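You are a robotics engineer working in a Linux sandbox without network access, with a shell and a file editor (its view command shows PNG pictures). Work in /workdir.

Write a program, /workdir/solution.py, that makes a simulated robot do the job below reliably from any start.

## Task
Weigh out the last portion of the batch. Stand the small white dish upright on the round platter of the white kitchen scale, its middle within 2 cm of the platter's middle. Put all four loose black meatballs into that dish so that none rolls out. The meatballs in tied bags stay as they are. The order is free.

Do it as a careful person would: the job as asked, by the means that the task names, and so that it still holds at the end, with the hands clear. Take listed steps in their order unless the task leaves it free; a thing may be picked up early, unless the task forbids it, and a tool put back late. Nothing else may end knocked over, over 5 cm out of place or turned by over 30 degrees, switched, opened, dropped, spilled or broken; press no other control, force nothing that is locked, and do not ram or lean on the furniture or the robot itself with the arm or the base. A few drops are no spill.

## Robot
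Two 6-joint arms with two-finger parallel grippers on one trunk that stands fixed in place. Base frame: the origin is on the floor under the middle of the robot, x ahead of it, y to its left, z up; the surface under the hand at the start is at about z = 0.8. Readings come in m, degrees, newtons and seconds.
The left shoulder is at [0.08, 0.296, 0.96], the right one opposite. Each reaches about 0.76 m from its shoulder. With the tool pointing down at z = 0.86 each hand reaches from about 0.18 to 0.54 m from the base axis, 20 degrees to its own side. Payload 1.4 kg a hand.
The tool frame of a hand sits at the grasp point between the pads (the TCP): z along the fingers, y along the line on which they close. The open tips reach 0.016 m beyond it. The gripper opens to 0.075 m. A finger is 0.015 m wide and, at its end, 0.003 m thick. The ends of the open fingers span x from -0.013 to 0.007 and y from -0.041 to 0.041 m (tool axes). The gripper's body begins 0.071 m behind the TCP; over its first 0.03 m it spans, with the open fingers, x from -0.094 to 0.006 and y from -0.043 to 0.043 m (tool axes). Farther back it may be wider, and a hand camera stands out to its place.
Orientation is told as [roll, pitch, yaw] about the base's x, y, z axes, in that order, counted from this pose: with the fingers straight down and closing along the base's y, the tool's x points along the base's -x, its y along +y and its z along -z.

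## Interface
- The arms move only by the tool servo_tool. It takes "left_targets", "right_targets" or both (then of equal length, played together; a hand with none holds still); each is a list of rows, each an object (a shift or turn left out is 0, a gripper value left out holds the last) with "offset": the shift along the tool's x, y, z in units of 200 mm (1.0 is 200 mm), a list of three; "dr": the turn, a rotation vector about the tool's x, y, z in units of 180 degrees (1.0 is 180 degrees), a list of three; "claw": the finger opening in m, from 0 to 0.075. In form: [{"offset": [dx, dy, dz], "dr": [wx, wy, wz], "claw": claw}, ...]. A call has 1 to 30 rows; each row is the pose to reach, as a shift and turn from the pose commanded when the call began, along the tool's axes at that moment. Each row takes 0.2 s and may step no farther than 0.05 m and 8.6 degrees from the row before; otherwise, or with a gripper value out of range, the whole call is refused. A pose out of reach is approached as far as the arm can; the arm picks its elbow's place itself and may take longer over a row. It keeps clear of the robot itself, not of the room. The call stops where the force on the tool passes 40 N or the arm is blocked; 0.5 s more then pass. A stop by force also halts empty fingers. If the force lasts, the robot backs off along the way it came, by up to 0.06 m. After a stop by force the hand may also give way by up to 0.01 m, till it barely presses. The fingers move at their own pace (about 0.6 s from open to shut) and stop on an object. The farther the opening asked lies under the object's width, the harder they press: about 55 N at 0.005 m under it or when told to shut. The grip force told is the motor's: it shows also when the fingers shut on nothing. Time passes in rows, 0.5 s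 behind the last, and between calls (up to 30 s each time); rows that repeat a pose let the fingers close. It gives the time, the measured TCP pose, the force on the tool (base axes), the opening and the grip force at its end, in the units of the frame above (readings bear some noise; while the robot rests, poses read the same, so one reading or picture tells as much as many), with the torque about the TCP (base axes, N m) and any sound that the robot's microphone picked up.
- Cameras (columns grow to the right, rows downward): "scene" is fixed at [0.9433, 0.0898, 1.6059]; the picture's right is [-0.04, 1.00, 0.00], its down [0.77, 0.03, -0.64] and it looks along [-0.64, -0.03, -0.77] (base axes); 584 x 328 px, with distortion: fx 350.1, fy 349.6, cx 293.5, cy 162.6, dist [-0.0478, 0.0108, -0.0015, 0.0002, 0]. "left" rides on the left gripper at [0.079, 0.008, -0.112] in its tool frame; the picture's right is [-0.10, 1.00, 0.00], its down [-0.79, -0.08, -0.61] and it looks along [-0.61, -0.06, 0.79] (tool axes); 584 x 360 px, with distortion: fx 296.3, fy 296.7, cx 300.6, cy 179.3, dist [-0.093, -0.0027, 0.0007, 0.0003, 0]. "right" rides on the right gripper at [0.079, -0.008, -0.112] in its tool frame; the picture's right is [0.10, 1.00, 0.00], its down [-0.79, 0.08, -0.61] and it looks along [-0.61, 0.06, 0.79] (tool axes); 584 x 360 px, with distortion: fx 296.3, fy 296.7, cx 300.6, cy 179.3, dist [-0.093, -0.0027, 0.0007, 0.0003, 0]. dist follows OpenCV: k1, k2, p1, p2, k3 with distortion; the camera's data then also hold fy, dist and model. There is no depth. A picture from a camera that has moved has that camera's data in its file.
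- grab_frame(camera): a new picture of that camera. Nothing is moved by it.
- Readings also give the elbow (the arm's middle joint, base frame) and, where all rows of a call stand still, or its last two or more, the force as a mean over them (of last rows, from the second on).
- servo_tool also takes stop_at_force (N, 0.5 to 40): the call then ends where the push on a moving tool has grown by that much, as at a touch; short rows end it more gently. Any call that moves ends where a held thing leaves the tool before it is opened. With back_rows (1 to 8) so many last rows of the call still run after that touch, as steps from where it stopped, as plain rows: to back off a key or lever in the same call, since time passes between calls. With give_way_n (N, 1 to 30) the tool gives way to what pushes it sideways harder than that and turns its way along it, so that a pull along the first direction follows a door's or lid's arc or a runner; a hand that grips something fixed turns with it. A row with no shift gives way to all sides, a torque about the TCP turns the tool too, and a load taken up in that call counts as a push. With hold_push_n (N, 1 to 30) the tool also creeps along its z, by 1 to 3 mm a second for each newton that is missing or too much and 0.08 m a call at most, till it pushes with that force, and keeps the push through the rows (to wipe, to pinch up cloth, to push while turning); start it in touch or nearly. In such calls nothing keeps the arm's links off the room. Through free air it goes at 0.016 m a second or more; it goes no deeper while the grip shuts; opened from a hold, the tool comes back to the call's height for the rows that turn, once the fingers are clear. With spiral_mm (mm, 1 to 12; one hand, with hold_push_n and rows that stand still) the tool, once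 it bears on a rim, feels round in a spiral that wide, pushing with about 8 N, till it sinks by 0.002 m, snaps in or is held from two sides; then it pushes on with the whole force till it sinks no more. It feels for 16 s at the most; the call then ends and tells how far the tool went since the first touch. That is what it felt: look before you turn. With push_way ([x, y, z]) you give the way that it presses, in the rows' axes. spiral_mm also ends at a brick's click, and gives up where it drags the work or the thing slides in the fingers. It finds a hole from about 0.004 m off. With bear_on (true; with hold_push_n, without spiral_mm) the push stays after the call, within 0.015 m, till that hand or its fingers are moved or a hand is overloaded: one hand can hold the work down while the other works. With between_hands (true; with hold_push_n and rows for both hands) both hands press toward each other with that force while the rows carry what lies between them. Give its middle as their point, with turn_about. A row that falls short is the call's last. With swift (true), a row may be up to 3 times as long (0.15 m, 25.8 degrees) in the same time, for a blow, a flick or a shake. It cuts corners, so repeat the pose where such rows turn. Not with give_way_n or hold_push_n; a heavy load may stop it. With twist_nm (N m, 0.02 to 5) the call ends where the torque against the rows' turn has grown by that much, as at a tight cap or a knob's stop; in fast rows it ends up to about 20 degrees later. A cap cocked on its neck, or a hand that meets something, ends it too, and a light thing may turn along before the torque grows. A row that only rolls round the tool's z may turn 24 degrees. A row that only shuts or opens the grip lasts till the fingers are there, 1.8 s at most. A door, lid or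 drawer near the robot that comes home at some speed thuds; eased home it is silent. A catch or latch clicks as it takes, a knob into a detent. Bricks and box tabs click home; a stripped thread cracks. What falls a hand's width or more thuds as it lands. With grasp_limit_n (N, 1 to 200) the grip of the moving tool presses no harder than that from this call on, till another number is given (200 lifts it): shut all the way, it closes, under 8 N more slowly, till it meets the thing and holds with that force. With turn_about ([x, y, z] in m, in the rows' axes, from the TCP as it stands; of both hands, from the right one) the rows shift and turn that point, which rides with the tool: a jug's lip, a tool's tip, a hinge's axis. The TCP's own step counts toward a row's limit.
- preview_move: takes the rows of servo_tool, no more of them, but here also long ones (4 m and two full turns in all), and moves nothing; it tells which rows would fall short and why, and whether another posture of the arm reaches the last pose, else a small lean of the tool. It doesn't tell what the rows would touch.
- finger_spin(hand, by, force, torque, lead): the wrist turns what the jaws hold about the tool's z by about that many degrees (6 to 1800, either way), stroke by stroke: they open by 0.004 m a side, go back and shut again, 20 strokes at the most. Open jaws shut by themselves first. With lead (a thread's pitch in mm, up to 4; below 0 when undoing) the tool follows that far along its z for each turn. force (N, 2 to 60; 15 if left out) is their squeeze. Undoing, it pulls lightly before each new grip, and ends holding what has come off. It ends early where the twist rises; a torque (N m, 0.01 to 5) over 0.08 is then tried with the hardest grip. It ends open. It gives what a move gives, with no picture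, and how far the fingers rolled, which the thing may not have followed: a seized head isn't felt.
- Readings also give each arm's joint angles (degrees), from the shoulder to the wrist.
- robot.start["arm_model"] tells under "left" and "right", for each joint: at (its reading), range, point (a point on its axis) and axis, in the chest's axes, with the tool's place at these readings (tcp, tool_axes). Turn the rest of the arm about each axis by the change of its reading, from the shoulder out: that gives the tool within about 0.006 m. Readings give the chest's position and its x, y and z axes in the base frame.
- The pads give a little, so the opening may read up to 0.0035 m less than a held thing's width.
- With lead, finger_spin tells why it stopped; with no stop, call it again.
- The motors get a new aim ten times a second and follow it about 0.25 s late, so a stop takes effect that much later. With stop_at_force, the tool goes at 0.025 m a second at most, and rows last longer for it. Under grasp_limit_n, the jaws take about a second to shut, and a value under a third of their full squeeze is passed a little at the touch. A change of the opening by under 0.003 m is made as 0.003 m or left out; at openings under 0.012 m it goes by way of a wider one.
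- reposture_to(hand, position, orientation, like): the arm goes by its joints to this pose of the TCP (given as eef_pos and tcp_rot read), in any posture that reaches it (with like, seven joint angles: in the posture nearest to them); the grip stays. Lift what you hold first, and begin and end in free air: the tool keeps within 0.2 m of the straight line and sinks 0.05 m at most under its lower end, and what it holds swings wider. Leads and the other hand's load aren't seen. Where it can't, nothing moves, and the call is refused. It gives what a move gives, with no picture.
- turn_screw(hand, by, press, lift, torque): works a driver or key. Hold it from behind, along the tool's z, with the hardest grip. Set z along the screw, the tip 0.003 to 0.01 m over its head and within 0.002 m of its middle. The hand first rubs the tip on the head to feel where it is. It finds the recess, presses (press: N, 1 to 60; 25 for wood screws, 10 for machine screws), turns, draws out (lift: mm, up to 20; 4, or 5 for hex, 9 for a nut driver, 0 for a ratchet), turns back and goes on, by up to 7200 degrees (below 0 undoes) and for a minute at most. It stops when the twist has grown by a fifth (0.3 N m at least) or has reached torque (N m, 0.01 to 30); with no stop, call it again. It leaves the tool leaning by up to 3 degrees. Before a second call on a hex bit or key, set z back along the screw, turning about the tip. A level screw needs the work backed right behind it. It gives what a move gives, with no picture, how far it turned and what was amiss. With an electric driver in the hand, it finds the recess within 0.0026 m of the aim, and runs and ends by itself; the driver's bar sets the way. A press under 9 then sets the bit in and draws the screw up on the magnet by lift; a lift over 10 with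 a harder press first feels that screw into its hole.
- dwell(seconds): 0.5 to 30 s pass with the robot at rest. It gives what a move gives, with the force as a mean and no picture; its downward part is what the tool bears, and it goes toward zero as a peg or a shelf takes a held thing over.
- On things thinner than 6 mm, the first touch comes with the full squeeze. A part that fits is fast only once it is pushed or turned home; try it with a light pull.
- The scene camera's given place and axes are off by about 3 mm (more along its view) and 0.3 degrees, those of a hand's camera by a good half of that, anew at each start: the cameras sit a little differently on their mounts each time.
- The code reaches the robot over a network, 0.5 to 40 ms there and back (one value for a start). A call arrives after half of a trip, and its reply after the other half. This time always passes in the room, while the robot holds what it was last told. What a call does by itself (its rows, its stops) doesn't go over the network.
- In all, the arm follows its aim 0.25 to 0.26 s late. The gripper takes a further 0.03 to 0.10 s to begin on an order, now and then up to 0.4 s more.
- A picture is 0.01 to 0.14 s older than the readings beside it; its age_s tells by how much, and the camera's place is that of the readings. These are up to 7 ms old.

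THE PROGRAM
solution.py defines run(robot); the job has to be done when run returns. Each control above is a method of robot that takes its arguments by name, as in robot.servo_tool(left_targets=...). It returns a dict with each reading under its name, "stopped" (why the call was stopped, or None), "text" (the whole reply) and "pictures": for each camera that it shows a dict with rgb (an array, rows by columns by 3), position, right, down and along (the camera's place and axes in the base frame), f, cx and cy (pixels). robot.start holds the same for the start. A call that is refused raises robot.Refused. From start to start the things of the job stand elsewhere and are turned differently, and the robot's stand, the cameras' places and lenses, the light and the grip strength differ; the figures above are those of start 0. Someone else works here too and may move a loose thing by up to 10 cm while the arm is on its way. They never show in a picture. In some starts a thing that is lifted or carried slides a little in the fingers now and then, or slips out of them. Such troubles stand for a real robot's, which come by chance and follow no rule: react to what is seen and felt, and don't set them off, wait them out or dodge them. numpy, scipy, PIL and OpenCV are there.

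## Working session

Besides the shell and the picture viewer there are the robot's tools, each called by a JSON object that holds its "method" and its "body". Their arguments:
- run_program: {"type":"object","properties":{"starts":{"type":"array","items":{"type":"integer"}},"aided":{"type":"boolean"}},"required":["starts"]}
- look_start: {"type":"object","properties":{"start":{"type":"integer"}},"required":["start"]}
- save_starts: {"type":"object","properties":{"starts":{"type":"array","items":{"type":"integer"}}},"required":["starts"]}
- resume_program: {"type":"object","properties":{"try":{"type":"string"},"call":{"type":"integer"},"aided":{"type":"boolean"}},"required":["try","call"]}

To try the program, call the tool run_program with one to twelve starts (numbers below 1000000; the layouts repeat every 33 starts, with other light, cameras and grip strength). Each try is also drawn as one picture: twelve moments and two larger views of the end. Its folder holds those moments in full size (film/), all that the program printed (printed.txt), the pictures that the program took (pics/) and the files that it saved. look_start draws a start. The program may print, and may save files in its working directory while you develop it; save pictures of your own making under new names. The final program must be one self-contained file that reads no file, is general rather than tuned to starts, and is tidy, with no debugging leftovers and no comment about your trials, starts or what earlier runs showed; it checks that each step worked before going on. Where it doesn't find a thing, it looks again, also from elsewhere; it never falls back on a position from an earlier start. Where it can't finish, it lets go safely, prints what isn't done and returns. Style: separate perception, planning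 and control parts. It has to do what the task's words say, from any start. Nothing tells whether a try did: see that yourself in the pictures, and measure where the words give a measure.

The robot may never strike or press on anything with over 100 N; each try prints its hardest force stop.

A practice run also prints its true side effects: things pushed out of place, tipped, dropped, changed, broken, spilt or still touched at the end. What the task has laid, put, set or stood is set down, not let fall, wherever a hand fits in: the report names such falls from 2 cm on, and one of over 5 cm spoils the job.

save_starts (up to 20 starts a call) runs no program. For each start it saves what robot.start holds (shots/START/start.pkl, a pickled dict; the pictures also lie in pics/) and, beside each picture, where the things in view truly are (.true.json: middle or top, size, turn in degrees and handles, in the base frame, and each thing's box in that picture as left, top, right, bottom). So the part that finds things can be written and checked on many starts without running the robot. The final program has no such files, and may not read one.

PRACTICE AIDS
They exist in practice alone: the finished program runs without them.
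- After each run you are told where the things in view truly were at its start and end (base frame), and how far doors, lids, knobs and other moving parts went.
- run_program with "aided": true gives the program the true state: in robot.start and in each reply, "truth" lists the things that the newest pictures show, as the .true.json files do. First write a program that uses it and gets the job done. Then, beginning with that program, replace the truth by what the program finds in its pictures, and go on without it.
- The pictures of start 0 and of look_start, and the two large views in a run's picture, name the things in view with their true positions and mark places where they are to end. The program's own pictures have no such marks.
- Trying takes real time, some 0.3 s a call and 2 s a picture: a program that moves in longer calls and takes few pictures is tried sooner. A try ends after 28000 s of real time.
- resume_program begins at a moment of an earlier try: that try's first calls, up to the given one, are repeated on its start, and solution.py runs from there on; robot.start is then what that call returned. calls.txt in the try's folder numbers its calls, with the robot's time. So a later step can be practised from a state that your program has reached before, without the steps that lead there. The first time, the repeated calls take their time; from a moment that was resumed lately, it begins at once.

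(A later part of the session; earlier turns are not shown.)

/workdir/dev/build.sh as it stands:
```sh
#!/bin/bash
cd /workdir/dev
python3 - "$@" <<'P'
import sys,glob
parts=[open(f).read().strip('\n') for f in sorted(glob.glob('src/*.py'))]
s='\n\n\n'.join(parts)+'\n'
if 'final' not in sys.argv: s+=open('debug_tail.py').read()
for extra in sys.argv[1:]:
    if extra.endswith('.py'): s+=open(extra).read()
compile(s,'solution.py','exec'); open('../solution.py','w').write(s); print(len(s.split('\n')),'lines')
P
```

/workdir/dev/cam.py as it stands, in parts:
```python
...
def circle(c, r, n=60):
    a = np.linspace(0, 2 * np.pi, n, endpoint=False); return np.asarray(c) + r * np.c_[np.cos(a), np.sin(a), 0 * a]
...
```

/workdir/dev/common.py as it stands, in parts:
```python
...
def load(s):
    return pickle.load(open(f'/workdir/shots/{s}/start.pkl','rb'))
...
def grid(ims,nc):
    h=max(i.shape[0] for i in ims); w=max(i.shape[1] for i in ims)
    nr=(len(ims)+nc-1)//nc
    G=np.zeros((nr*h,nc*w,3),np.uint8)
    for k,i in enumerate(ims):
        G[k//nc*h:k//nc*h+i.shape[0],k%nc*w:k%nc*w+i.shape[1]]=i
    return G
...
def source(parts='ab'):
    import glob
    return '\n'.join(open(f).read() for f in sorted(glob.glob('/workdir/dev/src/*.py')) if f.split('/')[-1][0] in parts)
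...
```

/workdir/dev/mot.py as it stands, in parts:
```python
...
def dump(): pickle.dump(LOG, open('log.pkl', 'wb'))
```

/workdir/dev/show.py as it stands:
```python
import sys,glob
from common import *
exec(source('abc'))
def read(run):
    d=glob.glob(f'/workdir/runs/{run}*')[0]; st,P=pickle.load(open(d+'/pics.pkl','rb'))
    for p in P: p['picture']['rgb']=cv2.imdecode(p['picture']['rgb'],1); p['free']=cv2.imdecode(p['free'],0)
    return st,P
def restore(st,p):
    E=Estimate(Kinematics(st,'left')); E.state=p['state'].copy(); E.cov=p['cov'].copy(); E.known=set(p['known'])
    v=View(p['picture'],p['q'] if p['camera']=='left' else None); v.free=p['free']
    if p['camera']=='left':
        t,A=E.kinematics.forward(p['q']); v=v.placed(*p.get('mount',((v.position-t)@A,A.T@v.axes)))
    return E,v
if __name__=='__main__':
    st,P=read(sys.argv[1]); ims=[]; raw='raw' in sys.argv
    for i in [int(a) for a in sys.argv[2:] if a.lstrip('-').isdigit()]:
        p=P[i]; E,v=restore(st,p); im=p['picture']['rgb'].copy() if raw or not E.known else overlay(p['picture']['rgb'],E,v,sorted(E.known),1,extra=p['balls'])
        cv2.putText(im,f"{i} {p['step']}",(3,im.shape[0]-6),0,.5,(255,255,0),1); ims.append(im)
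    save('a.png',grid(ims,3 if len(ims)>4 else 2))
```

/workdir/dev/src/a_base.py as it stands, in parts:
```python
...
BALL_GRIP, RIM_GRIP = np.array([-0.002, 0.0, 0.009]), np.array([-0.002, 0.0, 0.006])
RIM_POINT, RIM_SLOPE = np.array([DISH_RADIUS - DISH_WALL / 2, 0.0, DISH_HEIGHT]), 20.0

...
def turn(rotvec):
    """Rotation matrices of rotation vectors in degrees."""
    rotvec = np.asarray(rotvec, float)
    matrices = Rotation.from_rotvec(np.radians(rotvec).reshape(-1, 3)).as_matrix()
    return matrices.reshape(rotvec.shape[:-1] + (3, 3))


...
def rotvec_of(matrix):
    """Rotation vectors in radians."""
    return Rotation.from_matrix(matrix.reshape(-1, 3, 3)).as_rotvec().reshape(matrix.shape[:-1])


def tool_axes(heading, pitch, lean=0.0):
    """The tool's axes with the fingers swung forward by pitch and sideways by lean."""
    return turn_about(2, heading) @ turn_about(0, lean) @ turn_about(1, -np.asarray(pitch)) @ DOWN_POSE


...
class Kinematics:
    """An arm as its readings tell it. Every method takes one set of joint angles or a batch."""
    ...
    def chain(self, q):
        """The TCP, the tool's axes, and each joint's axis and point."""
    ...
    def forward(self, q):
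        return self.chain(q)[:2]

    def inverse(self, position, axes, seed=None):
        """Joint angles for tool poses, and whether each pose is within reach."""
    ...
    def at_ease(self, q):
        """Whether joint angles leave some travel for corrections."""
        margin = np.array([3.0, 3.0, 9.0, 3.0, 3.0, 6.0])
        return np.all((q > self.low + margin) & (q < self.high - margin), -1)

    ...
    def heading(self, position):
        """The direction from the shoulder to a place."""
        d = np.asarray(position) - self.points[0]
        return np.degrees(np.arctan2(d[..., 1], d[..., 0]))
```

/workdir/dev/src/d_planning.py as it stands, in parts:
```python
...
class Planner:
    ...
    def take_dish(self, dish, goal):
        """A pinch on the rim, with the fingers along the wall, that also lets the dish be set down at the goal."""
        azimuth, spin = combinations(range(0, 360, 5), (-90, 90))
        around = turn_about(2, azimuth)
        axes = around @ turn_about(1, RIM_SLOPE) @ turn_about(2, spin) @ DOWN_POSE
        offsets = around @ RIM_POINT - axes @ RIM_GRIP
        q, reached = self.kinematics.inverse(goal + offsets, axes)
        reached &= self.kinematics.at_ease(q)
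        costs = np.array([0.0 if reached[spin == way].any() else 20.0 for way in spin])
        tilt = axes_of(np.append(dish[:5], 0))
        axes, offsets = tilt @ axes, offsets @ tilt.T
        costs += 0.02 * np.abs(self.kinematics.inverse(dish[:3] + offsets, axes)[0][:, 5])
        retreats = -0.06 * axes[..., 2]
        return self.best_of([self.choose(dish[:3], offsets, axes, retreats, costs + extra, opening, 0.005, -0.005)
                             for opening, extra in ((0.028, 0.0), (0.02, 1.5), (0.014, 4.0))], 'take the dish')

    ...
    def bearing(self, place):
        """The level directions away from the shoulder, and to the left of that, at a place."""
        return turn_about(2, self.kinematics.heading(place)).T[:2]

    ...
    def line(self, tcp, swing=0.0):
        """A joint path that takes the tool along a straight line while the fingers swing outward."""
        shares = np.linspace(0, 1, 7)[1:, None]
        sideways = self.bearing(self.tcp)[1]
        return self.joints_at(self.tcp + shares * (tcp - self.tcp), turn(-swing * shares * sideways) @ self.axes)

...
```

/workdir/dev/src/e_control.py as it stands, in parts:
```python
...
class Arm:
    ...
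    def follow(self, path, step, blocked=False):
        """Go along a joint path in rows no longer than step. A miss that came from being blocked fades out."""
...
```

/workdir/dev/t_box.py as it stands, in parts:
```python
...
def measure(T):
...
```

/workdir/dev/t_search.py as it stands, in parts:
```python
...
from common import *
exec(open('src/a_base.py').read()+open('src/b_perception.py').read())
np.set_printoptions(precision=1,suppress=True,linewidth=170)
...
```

```bash
cd /workdir/dev; cat > t_box2.py <<'E'
from t_box import *
D={'centre':[0.465,-0.083,0.853],'yaw':-94}
print(measure({'dip dish':[D],'black meatball':[{'centre': [0.447, -0.07, 0.86], 'size': [0.028, 0.024, 0.026], 'yaw': 96.0, 'tilt': 32, 'foot_top_z': [0.839, 0.88]}]}))
E
python3 t_box2.py; python3 - <<'E'
import sys; sys.path.insert(0,'/workdir/dev')
from show import *
for run in ('010_start7','010_start25'):
    st,P=read(run)
    for p in P[-2:]:
        print(run,p['camera'])
        for n in ('dip dish','black meatball','scale platter'):
            for b in p['truth'].get(n,[]): print('  ',b)
E
```

```text
 | box -5.6..-3.5 rad 44.5..44.7
010_start7 scene
   {'name': 'dip dish', 'centre': [0.469, -0.081, 0.853], 'size': [0.085, 0.083, 0.03], 'yaw': -99.0, 'tilt': 0, 'foot_top_z': [0.838, 0.868]}
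   {'name': 'black meatball', 'centre': [0.451, -0.07, 0.858], 'size': [0.028, 0.024, 0.026], 'yaw': 100.0, 'tilt': 50, 'foot_top_z': [0.836, 0.881]}
   {'name': 'black meatball', 'centre': [0.46, -0.095, 0.859], 'size': [0.029, 0.023, 0.026], 'yaw': 155.0, 'tilt': 45, 'foot_top_z': [0.837, 0.881]}
   {'name': 'black meatball', 'centre': [0.486, -0.095, 0.859], 'size': [0.027, 0.025, 0.026], 'yaw': -78.0, 'tilt': 0, 'foot_top_z': [0.846, 0.872]}
   {'name': 'black meatball', 'centre': [0.478, -0.066, 0.859], 'size': [0.029, 0.026, 0.026], 'yaw': -115.0, 'tilt': 40, 'foot_top_z': [0.838, 0.88]}
   {'name': 'scale platter', 'centre': [0.465, -0.08, 0.834], 'size': [0.139, 0.139, 0.008], 'yaw': -90.0, 'tilt': 0, 'foot_top_z': [0.83, 0.838]}
010_start7 left
   {'name': 'dip dish', 'centre': [0.469, -0.081, 0.853], 'size': [0.085, 0.083, 0.03], 'yaw': -99.0, 'tilt': 0, 'foot_top_z': [0.838, 0.868]}
   {'name': 'black meatball', 'centre': [0.451, -0.07, 0.858], 'size': [0.028, 0.024, 0.026], 'yaw': 100.0, 'tilt': 50, 'foot_top_z': [0.836, 0.881]}
   {'name': 'black meatball', 'centre': [0.46, -0.095, 0.859], 'size': [0.029, 0.023, 0.026], 'yaw': 155.0, 'tilt': 45, 'foot_top_z': [0.837, 0.881]}
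   {'name': 'black meatball', 'centre': [0.486, -0.095, 0.859], 'size': [0.027, 0.025, 0.026], 'yaw': -78.0, 'tilt': 0, 'foot_top_z': [0.846, 0.872]}
   {'name': 'black meatball', 'centre': [0.478, -0.066, 0.859], 'size': [0.029, 0.026, 0.026], 'yaw': -115.0, 'tilt': 40, 'foot_top_z': [0.838, 0.88]}
   {'name': 'scale platter', 'centre': [0.465, -0.08, 0.834], 'size': [0.139, 0.139, 0.008], 'yaw': -90.0, 'tilt': 0, 'foot_top_z': [0.83, 0.838]}
010_start25 scene
   {'name': 'dip dish', 'centre': [0.562, -0.08, 0.853], 'size': [0.085, 0.083, 0.03], 'yaw': 152.0, 'tilt': 0, 'foot_top_z': [0.838, 0.868]}
   {'name': 'black meatball', 'centre': [0.578, -0.067, 0.859], 'size': [0.028, 0.024, 0.026], 'yaw': -171.0, 'tilt': 0, 'foot_top_z': [0.846, 0.872]}
   {'name': 'black meatball', 'centre': [0.58, -0.09, 0.859], 'size': [0.029, 0.023, 0.026], 'yaw': -156.0, 'tilt': 45, 'foot_top_z': [0.837, 0.881]}
   {'name': 'black meatball', 'centre': [0.554, -0.101, 0.86], 'size': [0.027, 0.025, 0.026], 'yaw': -157.0, 'tilt': 34, 'foot_top_z': [0.84, 0.88]}
   {'name': 'black meatball', 'centre': [0.547, -0.069, 0.859], 'size': [0.029, 0.026, 0.026], 'yaw': -48.0, 'tilt': 0, 'foot_top_z': [0.846, 0.872]}
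   {'name': 'scale platter', 'centre': [0.565, -0.08, 0.834], 'size': [0.139, 0.139, 0.008], 'yaw': -90.0, 'tilt': 0, 'foot_top_z': [0.83, 0.838]}
010_start25 left
   {'name': 'dip dish', 'centre': [0.562, -0.08, 0.853], 'size': [0.085, 0.083, 0.03], 'yaw': 152.0, 'tilt': 0, 'foot_top_z': [0.838, 0.868]}
   {'name': 'black meatball', 'centre': [0.578, -0.067, 0.859], 'size': [0.028, 0.024, 0.026], 'yaw': -171.0, 'tilt': 0, 'foot_top_z': [0.846, 0.872]}
   {'name': 'black meatball', 'centre': [0.58, -0.09, 0.859], 'size': [0.029, 0.023, 0.026], 'yaw': -156.0, 'tilt': 45, 'foot_top_z': [0.837, 0.881]}
   {'name': 'black meatball', 'centre': [0.554, -0.101, 0.86], 'size': [0.027, 0.025, 0.026], 'yaw': -157.0, 'tilt': 34, 'foot_top_z': [0.84, 0.88]}
   {'name': 'black meatball', 'centre': [0.547, -0.069, 0.859], 'size': [0.029, 0.026, 0.026], 'yaw': -48.0, 'tilt': 0, 'foot_top_z': [0.846, 0.872]}
   {'name': 'scale platter', 'centre': [0.565, -0.08, 0.834], 'size': [0.139, 0.139, 0.008], 'yaw': -90.0, 'tilt': 0, 'foot_top_z': [0.83, 0.838]}
```

```bash
cd /workdir/dev; python3 - <<'E'
import re
p='src/a_base.py'; s=open(p).read(); s=s.replace("DISH_HEIGHT]), 20.0","DISH_HEIGHT]), 10.0"); open(p,'w').write(s)
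p='src/d_planning.py'; s=open(p).read()
old="""        q, reached = self.kinematics.inverse(goal + offsets, axes)
        reached &= self.kinematics.at_ease(q)
"""
new="""        outward = turn(-10 * self.bearing(goal)[1])
        q, reached = self.kinematics.inverse(goal + offsets @ outward.T, outward @ axes)
        reached &= self.kinematics.at_ease(q)
"""
assert old in s; s=s.replace(old,new); open(p,'w').write(s)
E
cat t_plan.py | head -40; grep -B14 -A3 SETBACK ../runs/010_start3/dbg.txt | cut -c1-200
```

```text
import sys,time
from common import *
exec(source('abcd'))
np.set_printoptions(precision=1,suppress=True,linewidth=190)
def desc(P,thing,g,ob=None):
    q=P.joints_at(thing+g.offset,g.axes); z=g.axes[:,2]; room=min(P.obstacles.room((thing+g.offset+k*g.retreat)[None],g.axes[None],hand_points(g.opening))[0] for k in (0,.1,.2,.4,.6))
    return 'q %s tilt %.0f lean %.0f open %.0f room %.1f'%(q.round(),np.degrees(np.arccos(-z[2])),np.degrees(np.arcsin(g.axes[2,1])),g.opening*1e3,room*1e3)
for s in map(int,sys.argv[1:]):
    st=load(s); T=things(s); K=Kinematics(st,'left'); E=Estimate(K)
    E.place('scale',standing(*T['platter'][:2])); E.place('tray',standing(*(T['tray'][:2]+.001),yaw=-2.6)); E.place('dish',standing(*T['dish'][:2]))
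    B=list(T['balls']); t=time.time(); pl=T['platter']
    q=Planner(K,K.HOME,Obstacles(E,B)).lookout(np.array([.36,.15,.8]),.22); print(s,'dish',T['dish']*1e3,pl*1e3)
    P=Planner(K,q,Obstacles(E,B,['dish'])); g=P.take_dish(E['dish'],pl); print('  dish',desc(P,E['dish'][:3],g),'%.1f'%(time.time()-t)); t=time.time()
    P=Planner(K,P.joints_at(E['dish'][:3]+g.offset,g.axes),P.obstacles); g=P.set_dish(pl,E['dish']); print('  set ',desc(P,pl,g),'%.1f'%(time.time()-t))
    E.place('dish',standing(*pl)); served=NO_POINTS
    for k in range(4):
        t=time.time(); P=Planner(K,q,Obstacles(E,served+pl)); g=P.serve_ball(E['dish'],served,BALL_GRIP-[0,0,.0015],.022); c=g.offset+g.axes@(BALL_GRIP-[0,0,.0015])
        print('  put ',desc(P,pl,g),c*1e3,'%.1f'%(time.time()-t)); served=np.vstack([served,[*c[:2],.021]])
    t=time.time(); E.place('dish',standing(*(pl+[.015,-.012,0]))); P=Planner(K,q,Obstacles(E,served+E['dish'][:3],['dish']))
    try: g=P.take_dish(E['dish'],pl); print('  full',desc(P,E['dish'][:3],g),'%.1f'%(time.time()-t))
    except Setback as e: print('  full',e)
 158.4 == take_ball call 93
 158.4   plan take_ball at [588.7 231.5 814.5] off [-3.1  0.4  9.5] tilt 18 lean 0 open 38 room 6.9 q [ 7. 62. 46. 55. 88.  0.]
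 164.4   claw 0.038 -> 0.0390 grip 0.2
 167.1   move left [565.5 232.8 882.5] miss [-3.  -0.1 -3.4] F [-7.9, -0.6, -2.4] open 0.0390 sag [-0.1  0.7 -2.   1.  -0.1 -0. ]
 167.1 LOOK #26 left arm [ 0.4 -2.3  0.5] 0.4deg b[-1.6, -1.5, -0.1] b1.00 t0.79 
 167.1   plan take_ball at [587.1 230.  814.4] off [-4.2  0.5  8.2] tilt 15 lean 0 open 44 room 5.0 q [ 7. 66. 38. 62. 88.  0.]
 171.7   claw 0.044 -> 0.0440 grip 0.0
 172.6   move left [569.8 234.  886.6] miss [0.9 0.6 2.6] F [-6.4, 0.4, -1.0] open 0.0440 sag [-0.   0.2 -0.3  0.1  0.  -0. ]
 174.5   move left [578.  230.9 845.6] miss [-0.7 -1.2 -2.5] F [1.4, 0.0, 0.9] open 0.0440 sag [-0.1  0.1 -0.6  0.4  0.1 -0.2]
 174.5 LOOK #27 left arm [0.9 1.1 0.4] 0.3deg b[-0.1, 0.1, -0.0] b1.00 t0.77 
 176.3   move left [585.4 230.  825.8] miss [ 1.5 -0.3  1. ] F [-5.0, 1.2, 0.2] open 0.0440 sag [-0.2 -0.7  1.2 -0.6  0.  -0.2]
 177.4   move left [582.2 229.8 818.5] miss [-2.6 -0.5 -3.2] F [8.3, 0.2, -0.4] open 0.0440 sag [-0.3 -0.6  0.2 -0.3 -0.1 -0.3]
 178.5   move left [588.  232.2 826.9] miss [3.1 2.  5.1] F [-3.0, -0.5, 0.7] open 0.0440 sag [-0.1 -0.3  0.8 -0.4 -0.2 -0.2]
 178.5   LANDED [3.1 2.  5.1] ang 0.6 F [-3.0, -0.5, 0.7]
 178.5 SETBACK something is in the way of the fingers at the ball
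 178.5 == recover call 103
 181.1   move left [587.  230.3 900.2] miss [-0.6 -2.   1.2] F [-2.2, 0.1, -2.0] open 0.0440 sag [-0.2  0.4 -0.5  0.2 -0.  -0.3]
 181.1 == survey call 104
--
 185.8 LOOK #29 left arm [-0.3  0.7  0.3] 0.2deg  f0.75 / s0.86 t0.90 
 185.8   balls tray [[589, 232, 815]]
 185.8   in dish [[22, -2], [-4, -18], [6, 22]]
 185.8 == take_ball call 108
 185.8   plan take_ball at [588.8 232.  814.5] off [-4.2  0.5  8.2] tilt 15 lean 0 open 44 room 6.5 q [ 7. 67. 37. 62. 88.  0.]
 189.4   claw 0.044 -> 0.0450 grip 0.1
 192.3   move left [569.8 232.2 882.8] miss [-0.3 -1.3 -0.7] F [1.6, -0.1, 0.7] open 0.0450 sag [-0.1  0.  -0.2  0.1  0.1 -0.5]
 192.3 LOOK #30 left arm [ 0.1 -1.4 -0.4] 0.1deg b[-1.5, -1.6, -0.1] b1.00 t0.78 
 192.3   plan take_ball at [587.3 230.4 814.4] off [-4.2  0.5  8.2] tilt 15 lean 0 open 44 room 4.8 q [ 7. 66. 39. 61. 88.  0.]
 195.9   move left [568.4 233.9 880.7] miss [ 0.1  0.5 -3. ] F [3.3, -1.0, -1.1] open 0.0450 sag [-0.  -0.4 -0.1  0.2  0.2 -0.1]
 198.1   move left [576.6 232.  849.1] miss [-1.6 -0.1  1.2] F [-8.1, 1.0, -1.2] open 0.0450 sag [-0.  -0.5  0.4 -0.6  0.2 -0.1]
 198.1 LOOK #31 left arm [ 0.3  0.5 -0.2] 0.1deg b[-0.1, -0.0, -0.0] b1.00 t0.81 
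 199.8   move left [587.9 229.8 831.7] miss [ 3.8 -1.1  6.5] F [-1.3, -0.1, 1.9] open 0.0450 sag [-0.1  0.3  0.2  0.1  0.2 -0.1]
 199.8   LANDED [ 3.  -1.1  9.6] ang 0.8 F [-1.3, -0.1, 1.9]
 199.8 SETBACK something is in the way of the fingers at the ball
 199.8 == recover call 115
 202.4   move left [586.2 228.2 900.4] miss [-1.3 -1.6  1.1] F [7.0, -0.6, 0.9] open 0.0450 sag [-0.1  0.8 -1.3  0.6  0.2 -0.3]
 202.4 == survey call 116
```

```bash
cd /workdir/dev; head -50 mot.py; for f in e3.py e4.py e5.py an5.py an6.py; do echo "## $f"; head -30 $f | cut -c1-170; done
```

```text
import pickle
np.set_printoptions(precision=4,suppress=True,linewidth=170)
LOG=[]
class Hand:
    def __init__(s, robot, hand):
        s.robot, s.hand = robot, hand
        s.kin = Kin(robot.start, hand); s.take(robot.start); s.cp, s.cR = s.p.copy(), s.R.copy()
    def take(s, r):
        s.r = r; s.p, s.R = pose_of(r, s.hand); s.q = np.array(r[s.hand + '_joint angles'])[s.kin.use]
        s.F = np.array(r[s.hand + '_contact_force']); s.open = r[s.hand + '_opening']; s.grip = r[s.hand + '_grip_force']
    def cmd(s, p, R, claw=None, step=0.025, hold=1, **kw):
        d = s.cR.T @ (np.asarray(p) - s.cp); w = logr(s.cR.T @ R)
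        n = int(max(1, np.ceil(np.linalg.norm(d) / step), np.ceil(np.degrees(np.linalg.norm(w)) / 7)))
        assert n + hold <= 30
        rows = [{'offset': list(d * min(1, (i + 1) / n) / .2), 'dr': list(w * min(1, (i + 1) / n) / np.pi)} for i in range(n + hold)]
        if claw is not None: rows[0]['claw'] = claw
        t = time.time()
        r = s.robot.servo_tool(**{s.hand + '_targets': rows}, **kw); s.take(r); s.cp, s.cR = np.array(p, float), R
        print(s.hand, 'cmd', s.cp, 'err mm', np.round((s.p - s.cp) * 1e3, 1), 'deg', np.round(np.degrees(logr(s.R @ R.T)), 1), 'F', s.F, 'open', s.open, s.grip, 'q', s.q, 't', r['time'], r['stopped'])
        extra=[l for l in r['text'].split('\n') if not l.startswith(('time','left_','right_','chest','left joints allow','right joints allow'))]
        if extra: print('   TEXT',extra)
        return r
    def snap(s, cam, tag):
        r = s.robot.grab_frame(camera=cam); LOG.append((tag, cam, r, s.r)); return r
def dump(): pickle.dump(LOG, open('log.pkl', 'wb'))
## e3.py
def run(robot):
    L = Hand(robot, 'left'); rng=np.random.default_rng(1)
    T={}
    for t in robot.start['truth']: T.setdefault(t['name'],[]).append(np.array(t['centre']))
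    pl=T['scale platter'][0]; dish=T['dip dish'][0]; off=pl-[.465,-.08,.834]
    J=[]; qc=[L.q.copy()]
    def go(P,th=None,daz=0,roll=0,tag=None):
        P=np.array(P,float); az=np.degrees(np.arctan2(P[1]-.3,P[0]-.06))+daz
        for t in range(th or 0,60):
            q,ok=L.kin.ik(P,tool_R(az,t,roll))
            if ok and q[2]>38: break
        q0=qc[0]; n=int(max(2,np.ceil(np.linalg.norm(P-L.cp)/.022),np.ceil(abs(q-q0).max()/5.5)))
        qs=[q0+(q-q0)*(i+1)/n for i in range(n)]+[q]
        for a in range(0,len(qs),28):
            rows=[]
            for x in qs[a:a+28]:
                p,R,_,_=L.kin.fk(x); rows.append({'offset':list(L.cR.T@(p-L.cp)/.2),'dr':list(logr(L.cR.T@R)/np.pi)})
            r=robot.servo_tool(left_targets=rows); L.take(r); L.cp,L.cR=p,R
            if 'reach' in r['text'] or r['stopped']: print(r['text'])
        J.append((q0,q,L.q,{k:v for k,v in r.items() if k not in('truth','pictures')})); qc[0]=q
        if tag: L.snap('left',tag)
    try:
        if abs(robot.start['right_eef_pos'][1])<.2:
            Rr=Hand(robot,'right'); Rr.cmd([.3,-.32,1.02],tool_R(0,0))
        go([.38,.1,1.02],5,tag='a')
        go([dish[0]-.01,dish[1],.92],10,tag='dish')
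        go([dish[0],dish[1]-.04,.90],10,daz=-20,roll=-70,tag='dishr')
        go(off+[.5,.14,.97],10,tag='t0')
        for k,b in enumerate([(.546,.17),(.575,.115),(.539,.229),(.588,.226)]):
            go(off+[b[0],b[1],.93],20,tag=f'b{k}h')
## e4.py

import pickle
def run(robot):
    K = Kinematics(robot.start, 'left'); rng = np.random.default_rng(1)
    R = Arm(robot, 'right'); R.follow([R.kinematics.inverse(PARKING+[0,0,.02], tool_axes(-25, 0))[0]], 0.03)
    cmd = np.array(robot.start['left_joint angles'])[K.used]; log = []
    def go(q, tag, hold=1, step=0.02):
        nonlocal cmd
        (p0, R0), (p1, R1) = K.forward(cmd), K.forward(q)
        n = int(max(np.linalg.norm(p1 - p0) / step, np.degrees(np.linalg.norm(rotvec_of(R1 @ R0.T))) / 5)) + 1
        qs = np.vstack([np.linspace(cmd, q, n + 1)[1:]] + [q] * hold)
        P, A = K.forward(qs)
        r = robot.servo_tool(left_targets=[{'offset': (s / .2).tolist(), 'dr': (t / np.pi).tolist()} for s, t in zip((P - p0) @ R0, rotvec_of(R0.T @ A))])
        cmd = q
        log.append((tag, q.copy(), {k: v for k, v in r.items() if k != 'pictures'}))
    for base in ([20., 25, 85, 65, 90, 0], [10., 52, 42, 64, 83, -20], [40., 44, 48, 54, 82, -15]):
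        base = np.array(base)
        go(base, 'base')
        print(K.forward(base)[0])
        for i in range(36):
            go(base + rng.uniform(-1, 1, 6) * [1.2, 2, 2.5, 2, 1.5, 1.5], 'rand', hold=i % 2)
            if i % 12 == 5:
                r = robot.dwell(seconds=2); log.append(('dwell', cmd.copy(), {k: v for k, v in r.items() if k != 'pictures'}))
        for s in list(np.linspace(0, 2, 9)) + list(np.linspace(2, -1, 13)[1:]):
            go(base + s * np.array([.4, 1, -1, .7, .5, .6]), 'ramp', hold=0)
    pickle.dump(({k: v for k, v in robot.start.items() if k != 'pictures'}, log), open('exp.pkl', 'wb'))
## e5.py

def _run(robot):
    J = Job(robot); J.park_other_arm(); J.survey(); out = []
    for azimuth, spin in [(a, s) for a in range(60, 301, 15) for s in (-90, 90)]:
        if (azimuth < 180) != (spin == -90): continue
        around = turn_about(2, azimuth)
        axes = around @ turn_about(1, RIM_SLOPE) @ turn_about(2, spin) @ DOWN_POSE
        grip = Grip(around @ RIM_POINT - axes @ RIM_GRIP, axes, -0.06 * axes[:, 2], 0.03)
        try:
            if J.arm.opening > .032: J.arm.set_fingers(0.03)
            J.hover(J.estimate['dish'][:3], grip)
        except Setback as e:
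            out.append((azimuth, str(e))); continue
        J.estimate.loosen('dish', spread_of((.004, .004, 0), 0)); J.eyes.look('left')
        row = []
        for share in (0.15, 0.075, 0.0):
            J.slide(J.estimate['dish'][:3], grip, share)
            depth = (to_base(J.estimate['dish'], around @ np.array([0.0408, 0, DISH_HEIGHT])) - J.tool()[0]) @ J.tool()[1][:, 2]
            J.arm.set_fingers(0, 6); a = J.arm.opening
            if share == 0: J.arm.set_fingers(0, 30); a = (a, J.arm.opening)
            row.append((round(float(16 - depth * 1e3), 1), np.round(np.array(a) * 1e3, 1).tolist())); J.arm.set_fingers(0.026)
        out.append((azimuth, _NOW['truth']['dip dish'][0].get('turn', _NOW['truth']['dip dish'][0].get('yaw')), row))
        J.slide(J.estimate['dish'][:3], grip, 1)
    for o in out: print(o)
## an5.py
from show import *
np.set_printoptions(precision=2,suppress=True,linewidth=200)
st,P=read('006'); K=Kinematics(st,'left'); R0=None
for i,p in enumerate(P):
    if p['camera']!='left': continue
    v=View(p['picture']); t,A=K.forward(p['q']); R=A.T@v.axes
    R0=R if R0 is None else R0
    print(i,(v.position-t)@A*1e3,np.degrees(rotvec_of(R@R0.T)),p['picture'].get('age_s'))
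st,log=pickle.load(open(f'/workdir/runs/007_start4/exp.pkl','rb'))
for tag,c,r in log[100:122]:
    q=np.array(r['left_joint angles'])[K.used]; A=K.forward(q)[1]
    B=Rotation.from_euler('xyz',r['left_tcp_rot'],degrees=True).as_matrix()@DOWN_POSE
    print(tag,q,np.degrees(rotvec_of(A.T@B)),np.degrees(rotvec_of(K.forward(c)[1].T@B)),r['left_elbow'],r['left_contact_force'],r['left_eef_pos'])
## an6.py
from common import *
from scipy.optimize import least_squares
exec(source('a'))
np.set_printoptions(precision=2,suppress=True,linewidth=200)
for s in (4,6):
    st,log=pickle.load(open(f'/workdir/runs/007_start{s}/exp.pkl','rb')); K=Kinematics(st,'left')
    C=np.array([l[1] for l in log]); Q=np.array([np.array(l[2]['left_joint angles'])[K.used] for l in log]); P=np.array([l[2]['left_eef_pos'] for l in log])
    PC,AC=K.forward(C)
    for k in range(3):
        sl=slice(61*k,61*k+61)
        t,_,ax,pt=K.chain(C[61*k]); rad=unit(t-pt[1]); side=ax[1]; arc=np.cross(rad,side); F=np.array([rad,side,arc])
        c=(PC[sl]-t)@F.T*1e3; p=(P[sl]-t)@F.T*1e3
        def res(x):
            q=p[0]-x[3:6]; out=[]
            for ci in c:
                q=np.clip(q,ci-abs(x[:3]),ci+abs(x[:3])); out.append(q)
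            return p-np.array(out)-x[3:6]
        r=least_squares(lambda x:res(x).ravel(),[1,1.5,6,0,0,0])
        print(s,k,'dist %.2f'%np.linalg.norm(t-pt[1]),'play',r.x[:3],'off',r.x[3:],'rms',res(r.x).std(0),'max',abs(res(r.x)).max(0))
        if k==1 and s==4:
            for i in range(1,61): print(log[61*k+i][0], c[i]-c[i-1], 'lead',c[i]-p[i],'moved',p[i]-p[i-1], 'dc',C[61*k+i,1:4]-C[61*k+i-1,1:4])
```

```bash
cd /workdir/dev; cat > an7.py <<'E'
from common import *
import matplotlib; matplotlib.use('Agg'); import matplotlib.pyplot as plt
exec(source('a'))
fig,ax=plt.subplots(4,6,figsize=(18,11))
for r,s in enumerate((4,6)):
    st,log=pickle.load(open(f'/workdir/runs/007_start{s}/exp.pkl','rb')); K=Kinematics(st,'left')
    C=np.array([l[1] for l in log]); Q=np.array([np.array(l[2]['left_joint angles'])[K.used] for l in log]); tag=np.array([l[0] for l in log])
    for k in range(3):
        i=np.arange(61*k+1,min(61*k+62,len(C))); i=i[(tag[i]!='base')]
        for j in range(6):
            a=i[tag[i]=='rand']; ax[2*r,j].plot(C[a,j]-Q[a-1,j],Q[a,j]-Q[a-1,j],'.',ms=5); ax[2*r,j].grid(True)
            a=i[tag[i]=='ramp']; ax[2*r+1,j].plot(C[a,j]-C[a[0],j],Q[a,j]-C[a[0],j],'.-',ms=5); ax[2*r+1,j].grid(True)
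plt.tight_layout(); plt.savefig('/workdir/view/a.png',dpi=75)
E
python3 an7.py
```

```text
Traceback (most recent call last):
  File "/workdir/dev/an7.py", line 2, in <module>
    import matplotlib; matplotlib.use('Agg'); import matplotlib.pyplot as plt
    ^^^^^^^^^^^^^^^^^
ModuleNotFoundError: No module named 'matplotlib'
```

```bash
cd /workdir/dev; cat > plot.py <<'E'
import numpy as np, cv2
COL=[(200,0,0),(0,140,0),(0,0,220),(200,120,0),(160,0,160),(0,150,150)]
def panel(series,w=300,h=260,lines=False,title='',lim=None):
    im=np.full((h,w,3),255,np.uint8); X=np.concatenate([s[0] for s in series]); Y=np.concatenate([s[1] for s in series])
    x0,x1,y0,y1=lim or (X.min(),X.max(),Y.min(),Y.max()); f=lambda x,y:(int(25+(x-x0)/(x1-x0+1e-9)*(w-35)),int(h-20-(y-y0)/(y1-y0+1e-9)*(h-35)))
    def ticks(a,b):
        st=10**np.floor(np.log10((b-a+1e-9)/2.5)); st*=[k for k in (1,2,5,10) if (b-a)/(st*k)<9][0]; return np.arange(np.ceil(a/st)*st,b,st)
    for x in ticks(x0,x1): cv2.line(im,f(x,y0),f(x,y1),(150,)*3 if abs(x)<1e-9 else (225,)*3); cv2.putText(im,'%g'%round(x,4),(f(x,y0)[0]-8,h-5),0,.33,(0,0,0))
    for y in ticks(y0,y1): cv2.line(im,f(x0,y),f(x1,y),(150,)*3 if abs(y)<1e-9 else (225,)*3); cv2.putText(im,'%g'%round(y,4),(0,f(x0,y)[1]+3),0,.33,(0,0,0))
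    for i,(x,y) in enumerate(series):
        p=[f(a,b) for a,b in zip(x,y)]
        for q in p: cv2.circle(im,q,2,COL[i%6],-1)
        if lines: cv2.polylines(im,[np.array(p)],False,COL[i%6])
    cv2.putText(im,title,(30,11),0,.4,(0,0,0)); return im
def sheet(rows,name='/workdir/view/a.png'): cv2.imwrite(name,np.vstack([np.hstack(r) for r in rows])[...,::-1])
E
cat > an7.py <<'E'
from common import *
from plot import *
exec(source('a'))
rows=[]
for r,s in enumerate((4,6)):
    st,log=pickle.load(open(f'/workdir/runs/007_start{s}/exp.pkl','rb')); K=Kinematics(st,'left')
    C=np.array([l[1] for l in log]); Q=np.array([np.array(l[2]['left_joint angles'])[K.used] for l in log]); tag=np.array([l[0] for l in log])
    A=[[] for j in range(6)]; B=[[] for j in range(6)]
    for k in range(3):
        i=np.arange(61*k+1,min(61*k+62,len(C))); i=i[(tag[i]!='base')]
        for j in range(6):
            a=i[tag[i]=='rand']; A[j].append((C[a,j]-Q[a-1,j],C[a,j]-Q[a,j]))
            a=i[tag[i]=='ramp']; B[j].append((C[a,j]-C[a[0],j],C[a,j]-Q[a,j]))
    rows+=[[panel(A[j],title=f'{s} j{j} err vs demand') for j in range(5)],[panel(B[j],lines=True,title='ramp err') for j in range(5)]]
sheet(rows)
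E
python3 an7.py
```

```text
(no output)
```

View /workdir/view/a.png

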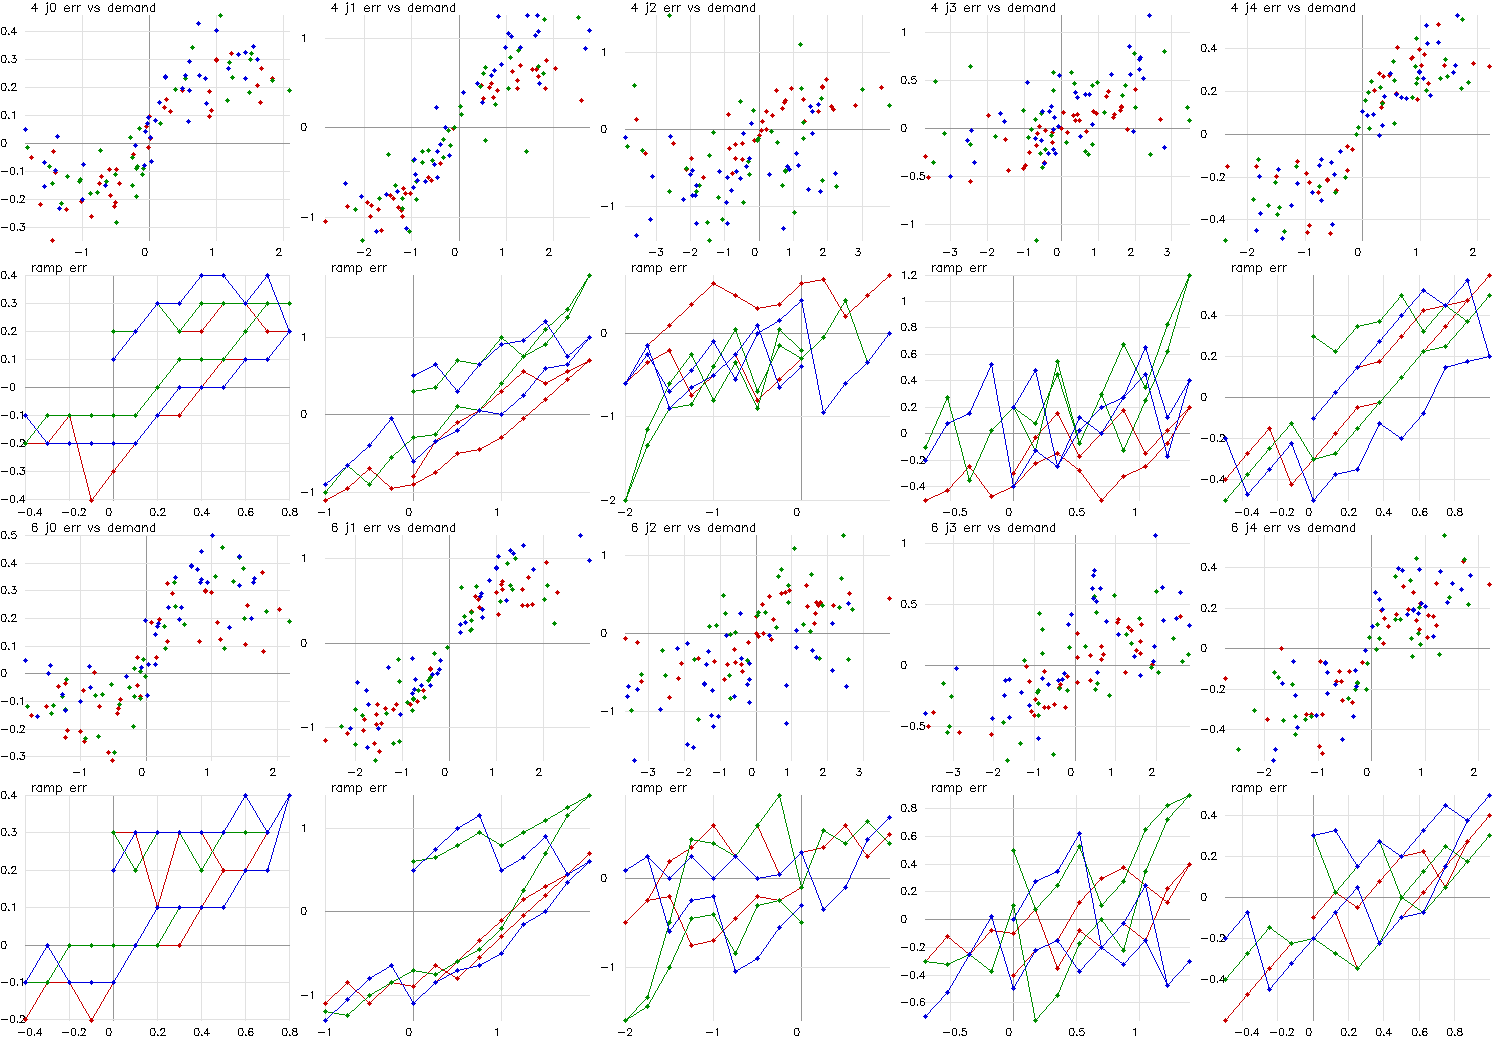

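```bash
cd /workdir/dev; cat > an8.py <<'E'
from common import *
from plot import *
exec(source('a'))
np.set_printoptions(precision=2,suppress=True,linewidth=200)
rows=[]
for r,s in enumerate((4,6)):
    st,log=pickle.load(open(f'/workdir/runs/007_start{s}/exp.pkl','rb')); K=Kinematics(st,'left')
    C=np.array([l[1] for l in log]); Q=np.array([np.array(l[2]['left_joint angles'])[K.used] for l in log]); tag=np.array([l[0] for l in log])
    F=np.array([l[2]['left_contact_force'] for l in log]); Tq=np.array([l[2]['left_wrist_torque'] for l in log])
    P=np.array([l[2]['left_eef_pos'] for l in log]); print('fk vs eef',((K.forward(Q)[0]-P)*1e3).std(0))
    # joint torques from the wrench
    t,A,ax,pt=K.chain(Q); Jv=np.cross(ax,t[:,None]-pt); tau=np.einsum('nji,ni->nj',Jv,F)+np.einsum('nji,ni->nj',ax,Tq)
    rows.append([panel([((C-Q)[61*k:61*k+61,j],tau[61*k:61*k+61,j]) for k in range(3)],title=f'{s} j{j} tau vs err') for j in range(5)])
    rows.append([panel([(np.arange(61),(C-Q)[61*k:61*k+61,2]),(np.arange(61),(C-Q)[61*k:61*k+61,3])],lines=True,w=500) for k in range(3)])
sheet(rows)
E
python3 an8.py
```

```text
fk vs eef [0.23 0.26 0.31]
fk vs eef [0.24 0.26 0.33]
```

View /workdir/view/a.png

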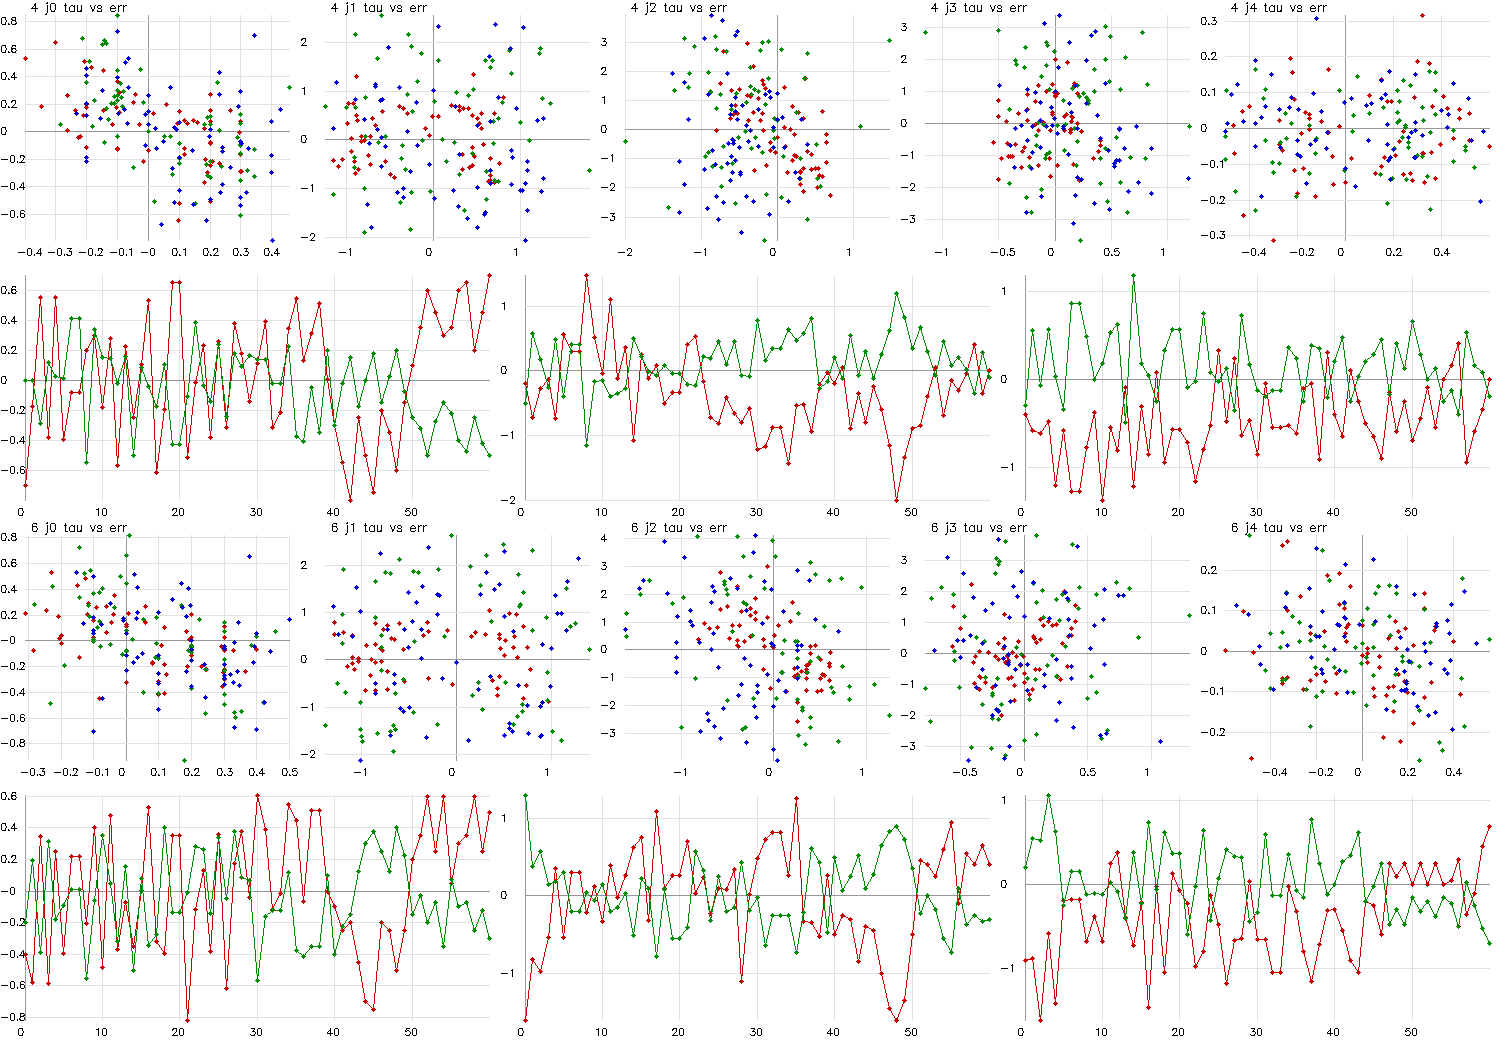

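```bash
cd /workdir/dev; cat > e6.py <<'E'

import pickle
def run(robot):
    K = Kinematics(robot.start, 'left'); rng = np.random.default_rng(2)
    R = Arm(robot, 'right'); R.follow(np.array([R.kinematics.inverse(PARKING + [0, 0, .02], tool_axes(-25, 0))[0]]), 0.03)
    cmd = np.array(robot.start['left_joint angles'])[K.used]; log = []
    def send(qs, tag):
        nonlocal cmd
        p0, R0 = K.forward(cmd); P, A = K.forward(qs)
        r = robot.servo_tool(left_targets=[{'offset': (s / .2).tolist(), 'dr': (t / np.pi).tolist()} for s, t in zip((P - p0) @ R0, rotvec_of(R0.T @ A))])
        log.append((tag, np.vstack([cmd, qs]), {k: v for k, v in r.items() if k != 'pictures'})); cmd = qs[-1]
    def go(q, tag, step, hold=1):
        (p0, R0), (p1, R1) = K.forward(cmd), K.forward(q)
        n = int(max(np.linalg.norm(p1 - p0) / step, np.degrees(np.linalg.norm(rotvec_of(R1 @ R0.T))) / 5)) + 1
        send(np.vstack([np.linspace(cmd, q, n + 1)[1:]] + [q] * hold), tag)
    for trial in range(48):
        while True:
            p = np.array([rng.uniform(.52, .68), rng.uniform(.1, .25), .89]) if trial % 2 else np.array([rng.uniform(.45, .58), rng.uniform(-.1, -.02), .93])
            A = tool_axes(K.heading(p) + rng.uniform(-15, 15), rng.uniform(10, 48))
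            back = -A[:, 2] * 0.06; q, ok = K.inverse(np.array([p, p + back]), np.array([A, A]))
            if ok.all() and K.at_ease(q).all() and q[0, 2] < 85: break
        go(K.inverse(p + back * 1.3, A)[0], 'hover', 0.028)
        step = (0.008, 0.004)[trial // 2 % 2]
        for share in (0.8, 0.45, 0.25, 0.12, 0.05, 0.0):
            go(K.inverse(p + back * share, A)[0], 'slide', step, hold=trial // 4 % 2)
        r = robot.dwell(seconds=1.5); log.append(('dwell', cmd[None], {k: v for k, v in r.items() if k != 'pictures'}))
        go(K.inverse(p + back * 1.3, A)[0], 'back', 0.02)
    pickle.dump(({k: v for k, v in robot.start.items() if k != 'pictures'}, log), open('exp.pkl', 'wb'))
E
./build.sh final e6.py
```

```text
1342 lines
```

{"method": "run_program", "body": {"starts": [3,7], "aided": true}}

```text
start 3: the program ran to its end; ended at 642 s after 433 calls; force stops 0; side effects: none; picture: runs/031_start3/film.png
truly, at the start (base frame, m): dip dish middle [0.472, 0.191, 0.815], turned -115.0 degrees; scale platter middle [0.515, -0.08, 0.834], turned -90.0 degrees; black meatball middle [0.596, 0.17, 0.814], turned -14.0 degrees; black meatball middle [0.625, 0.115, 0.814], turned -173.0 degrees; black meatball middle [0.589, 0.229, 0.814], turned 145.0 degrees; black meatball middle [0.638, 0.226, 0.815], turned -56.0 degrees; power key middle [0.399, -0.092, 0.828], slid to -0.0 (shut 0.0, open 0.001); tare key middle [0.399, -0.114, 0.828], slid to -0.0 (shut 0.0, open 0.001); light key middle [0.399, -0.136, 0.828], slid to -0.0 (shut 0.0, open 0.001); kitchen scale middle [0.48, -0.08, 0.816], turned -90.0 degrees
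truly, at the end (base frame, m): dip dish middle [0.472, 0.191, 0.815], turned -115.0 degrees; scale platter middle [0.515, -0.08, 0.834], turned -90.0 degrees; black meatball middle [0.596, 0.17, 0.814], turned -14.0 degrees; black meatball middle [0.625, 0.115, 0.814], turned -173.0 degrees; black meatball middle [0.589, 0.229, 0.814], turned 145.0 degrees; black meatball middle [0.638, 0.226, 0.815], turned -56.0 degrees; steel tray middle [0.709, 0.18, 0.825], turned -93.0 degrees; kitchen scale middle [0.48, -0.08, 0.816], turned -90.0 degrees; light key middle [0.399, -0.136, 0.828], slid to -0.0 (shut 0.0, open 0.001); power key middle [0.399, -0.092, 0.828], slid to -0.0 (shut 0.0, open 0.001); tare key middle [0.399, -0.114, 0.828], slid to -0.0 (shut 0.0, open 0.001); zip bag of flour middle [0.593, -0.53, 0.828], turned -76.0 degrees; zip bag of flour middle [0.601, -0.536, 0.82], turned -83.0 degrees; zip bag of flour middle [0.609, -0.542, 0.812], turned -93.0 degrees; zip bag of flour middle [0.617, -0.546, 0.804], turned -86.0 degrees; soy sauce cap middle [0.924, 0.058, 0.96], turned -65.0 degrees
truly, parts that move: power key slides from 0 (shut) to 1 (open) mm: -0 at the start, -0 to -0 on the way, -0 at the end; tare key slides from 0 (shut) to 1 (open) mm: -0 at the start, -0 to -0 on the way, -0 at the end; light key slides from 0 (shut) to 1 (open) mm: -0 at the start, -0 to -0 on the way, -0 at the end

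start 7: the program ran to its end; ended at 646 s after 433 calls; force stops 0; side effects: none; picture: runs/031_start7/film.png
truly, at the start (base frame, m): dip dish middle [0.35, 0.117, 0.815], turned -142.0 degrees; scale platter middle [0.465, -0.08, 0.834], turned -90.0 degrees; black meatball middle [0.546, 0.17, 0.814], turned -14.0 degrees; black meatball middle [0.575, 0.115, 0.814], turned -173.0 degrees; black meatball middle [0.539, 0.229, 0.814], turned 145.0 degrees; black meatball middle [0.588, 0.226, 0.815], turned -56.0 degrees; power key middle [0.349, -0.092, 0.828], slid to -0.0 (shut 0.0, open 0.001); tare key middle [0.349, -0.114, 0.828], slid to -0.0 (shut 0.0, open 0.001); light key middle [0.349, -0.136, 0.828], slid to -0.0 (shut 0.0, open 0.001); kitchen scale middle [0.43, -0.08, 0.816], turned -90.0 degrees; steel tray middle [0.659, 0.18, 0.825], turned -93.0 degrees
truly, at the end (base frame, m): dip dish middle [0.35, 0.117, 0.815], turned -142.0 degrees; scale platter middle [0.465, -0.08, 0.834], turned -90.0 degrees; black meatball middle [0.546, 0.17, 0.814], turned -14.0 degrees; black meatball middle [0.575, 0.115, 0.814], turned -173.0 degrees; black meatball middle [0.539, 0.229, 0.814], turned 145.0 degrees; black meatball middle [0.588, 0.226, 0.815], turned -56.0 degrees; steel tray middle [0.659, 0.18, 0.825], turned -93.0 degrees; light key middle [0.349, -0.136, 0.828], slid to -0.0 (shut 0.0, open 0.001); kitchen scale middle [0.43, -0.08, 0.816], turned -90.0 degrees; tare key middle [0.349, -0.114, 0.828], slid to -0.0 (shut 0.0, open 0.001); zip bag of flour middle [0.543, -0.53, 0.828], turned -76.0 degrees; zip bag of flour middle [0.551, -0.536, 0.82], turned -83.0 degrees; power key middle [0.349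, -0.092, 0.828], slid to -0.0 (shut 0.0, open 0.001); zip bag of flour middle [0.559, -0.542, 0.812], turned -93.0 degrees; zip bag of flour middle [0.567, -0.546, 0.804], turned -86.0 degrees; vermicelli pack middle [0.894, 0.198, 0.828], turned -87.0 degrees
truly, parts that move: power key slides from 0 (shut) to 1 (open) mm: -0 at the start, -0 to -0 on the way, -0 at the end; tare key slides from 0 (shut) to 1 (open) mm: -0 at the start, -0 to -0 on the way, -0 at the end; light key slides from 0 (shut) to 1 (open) mm: -0 at the start, -0 to -0 on the way, -0 at the end
```

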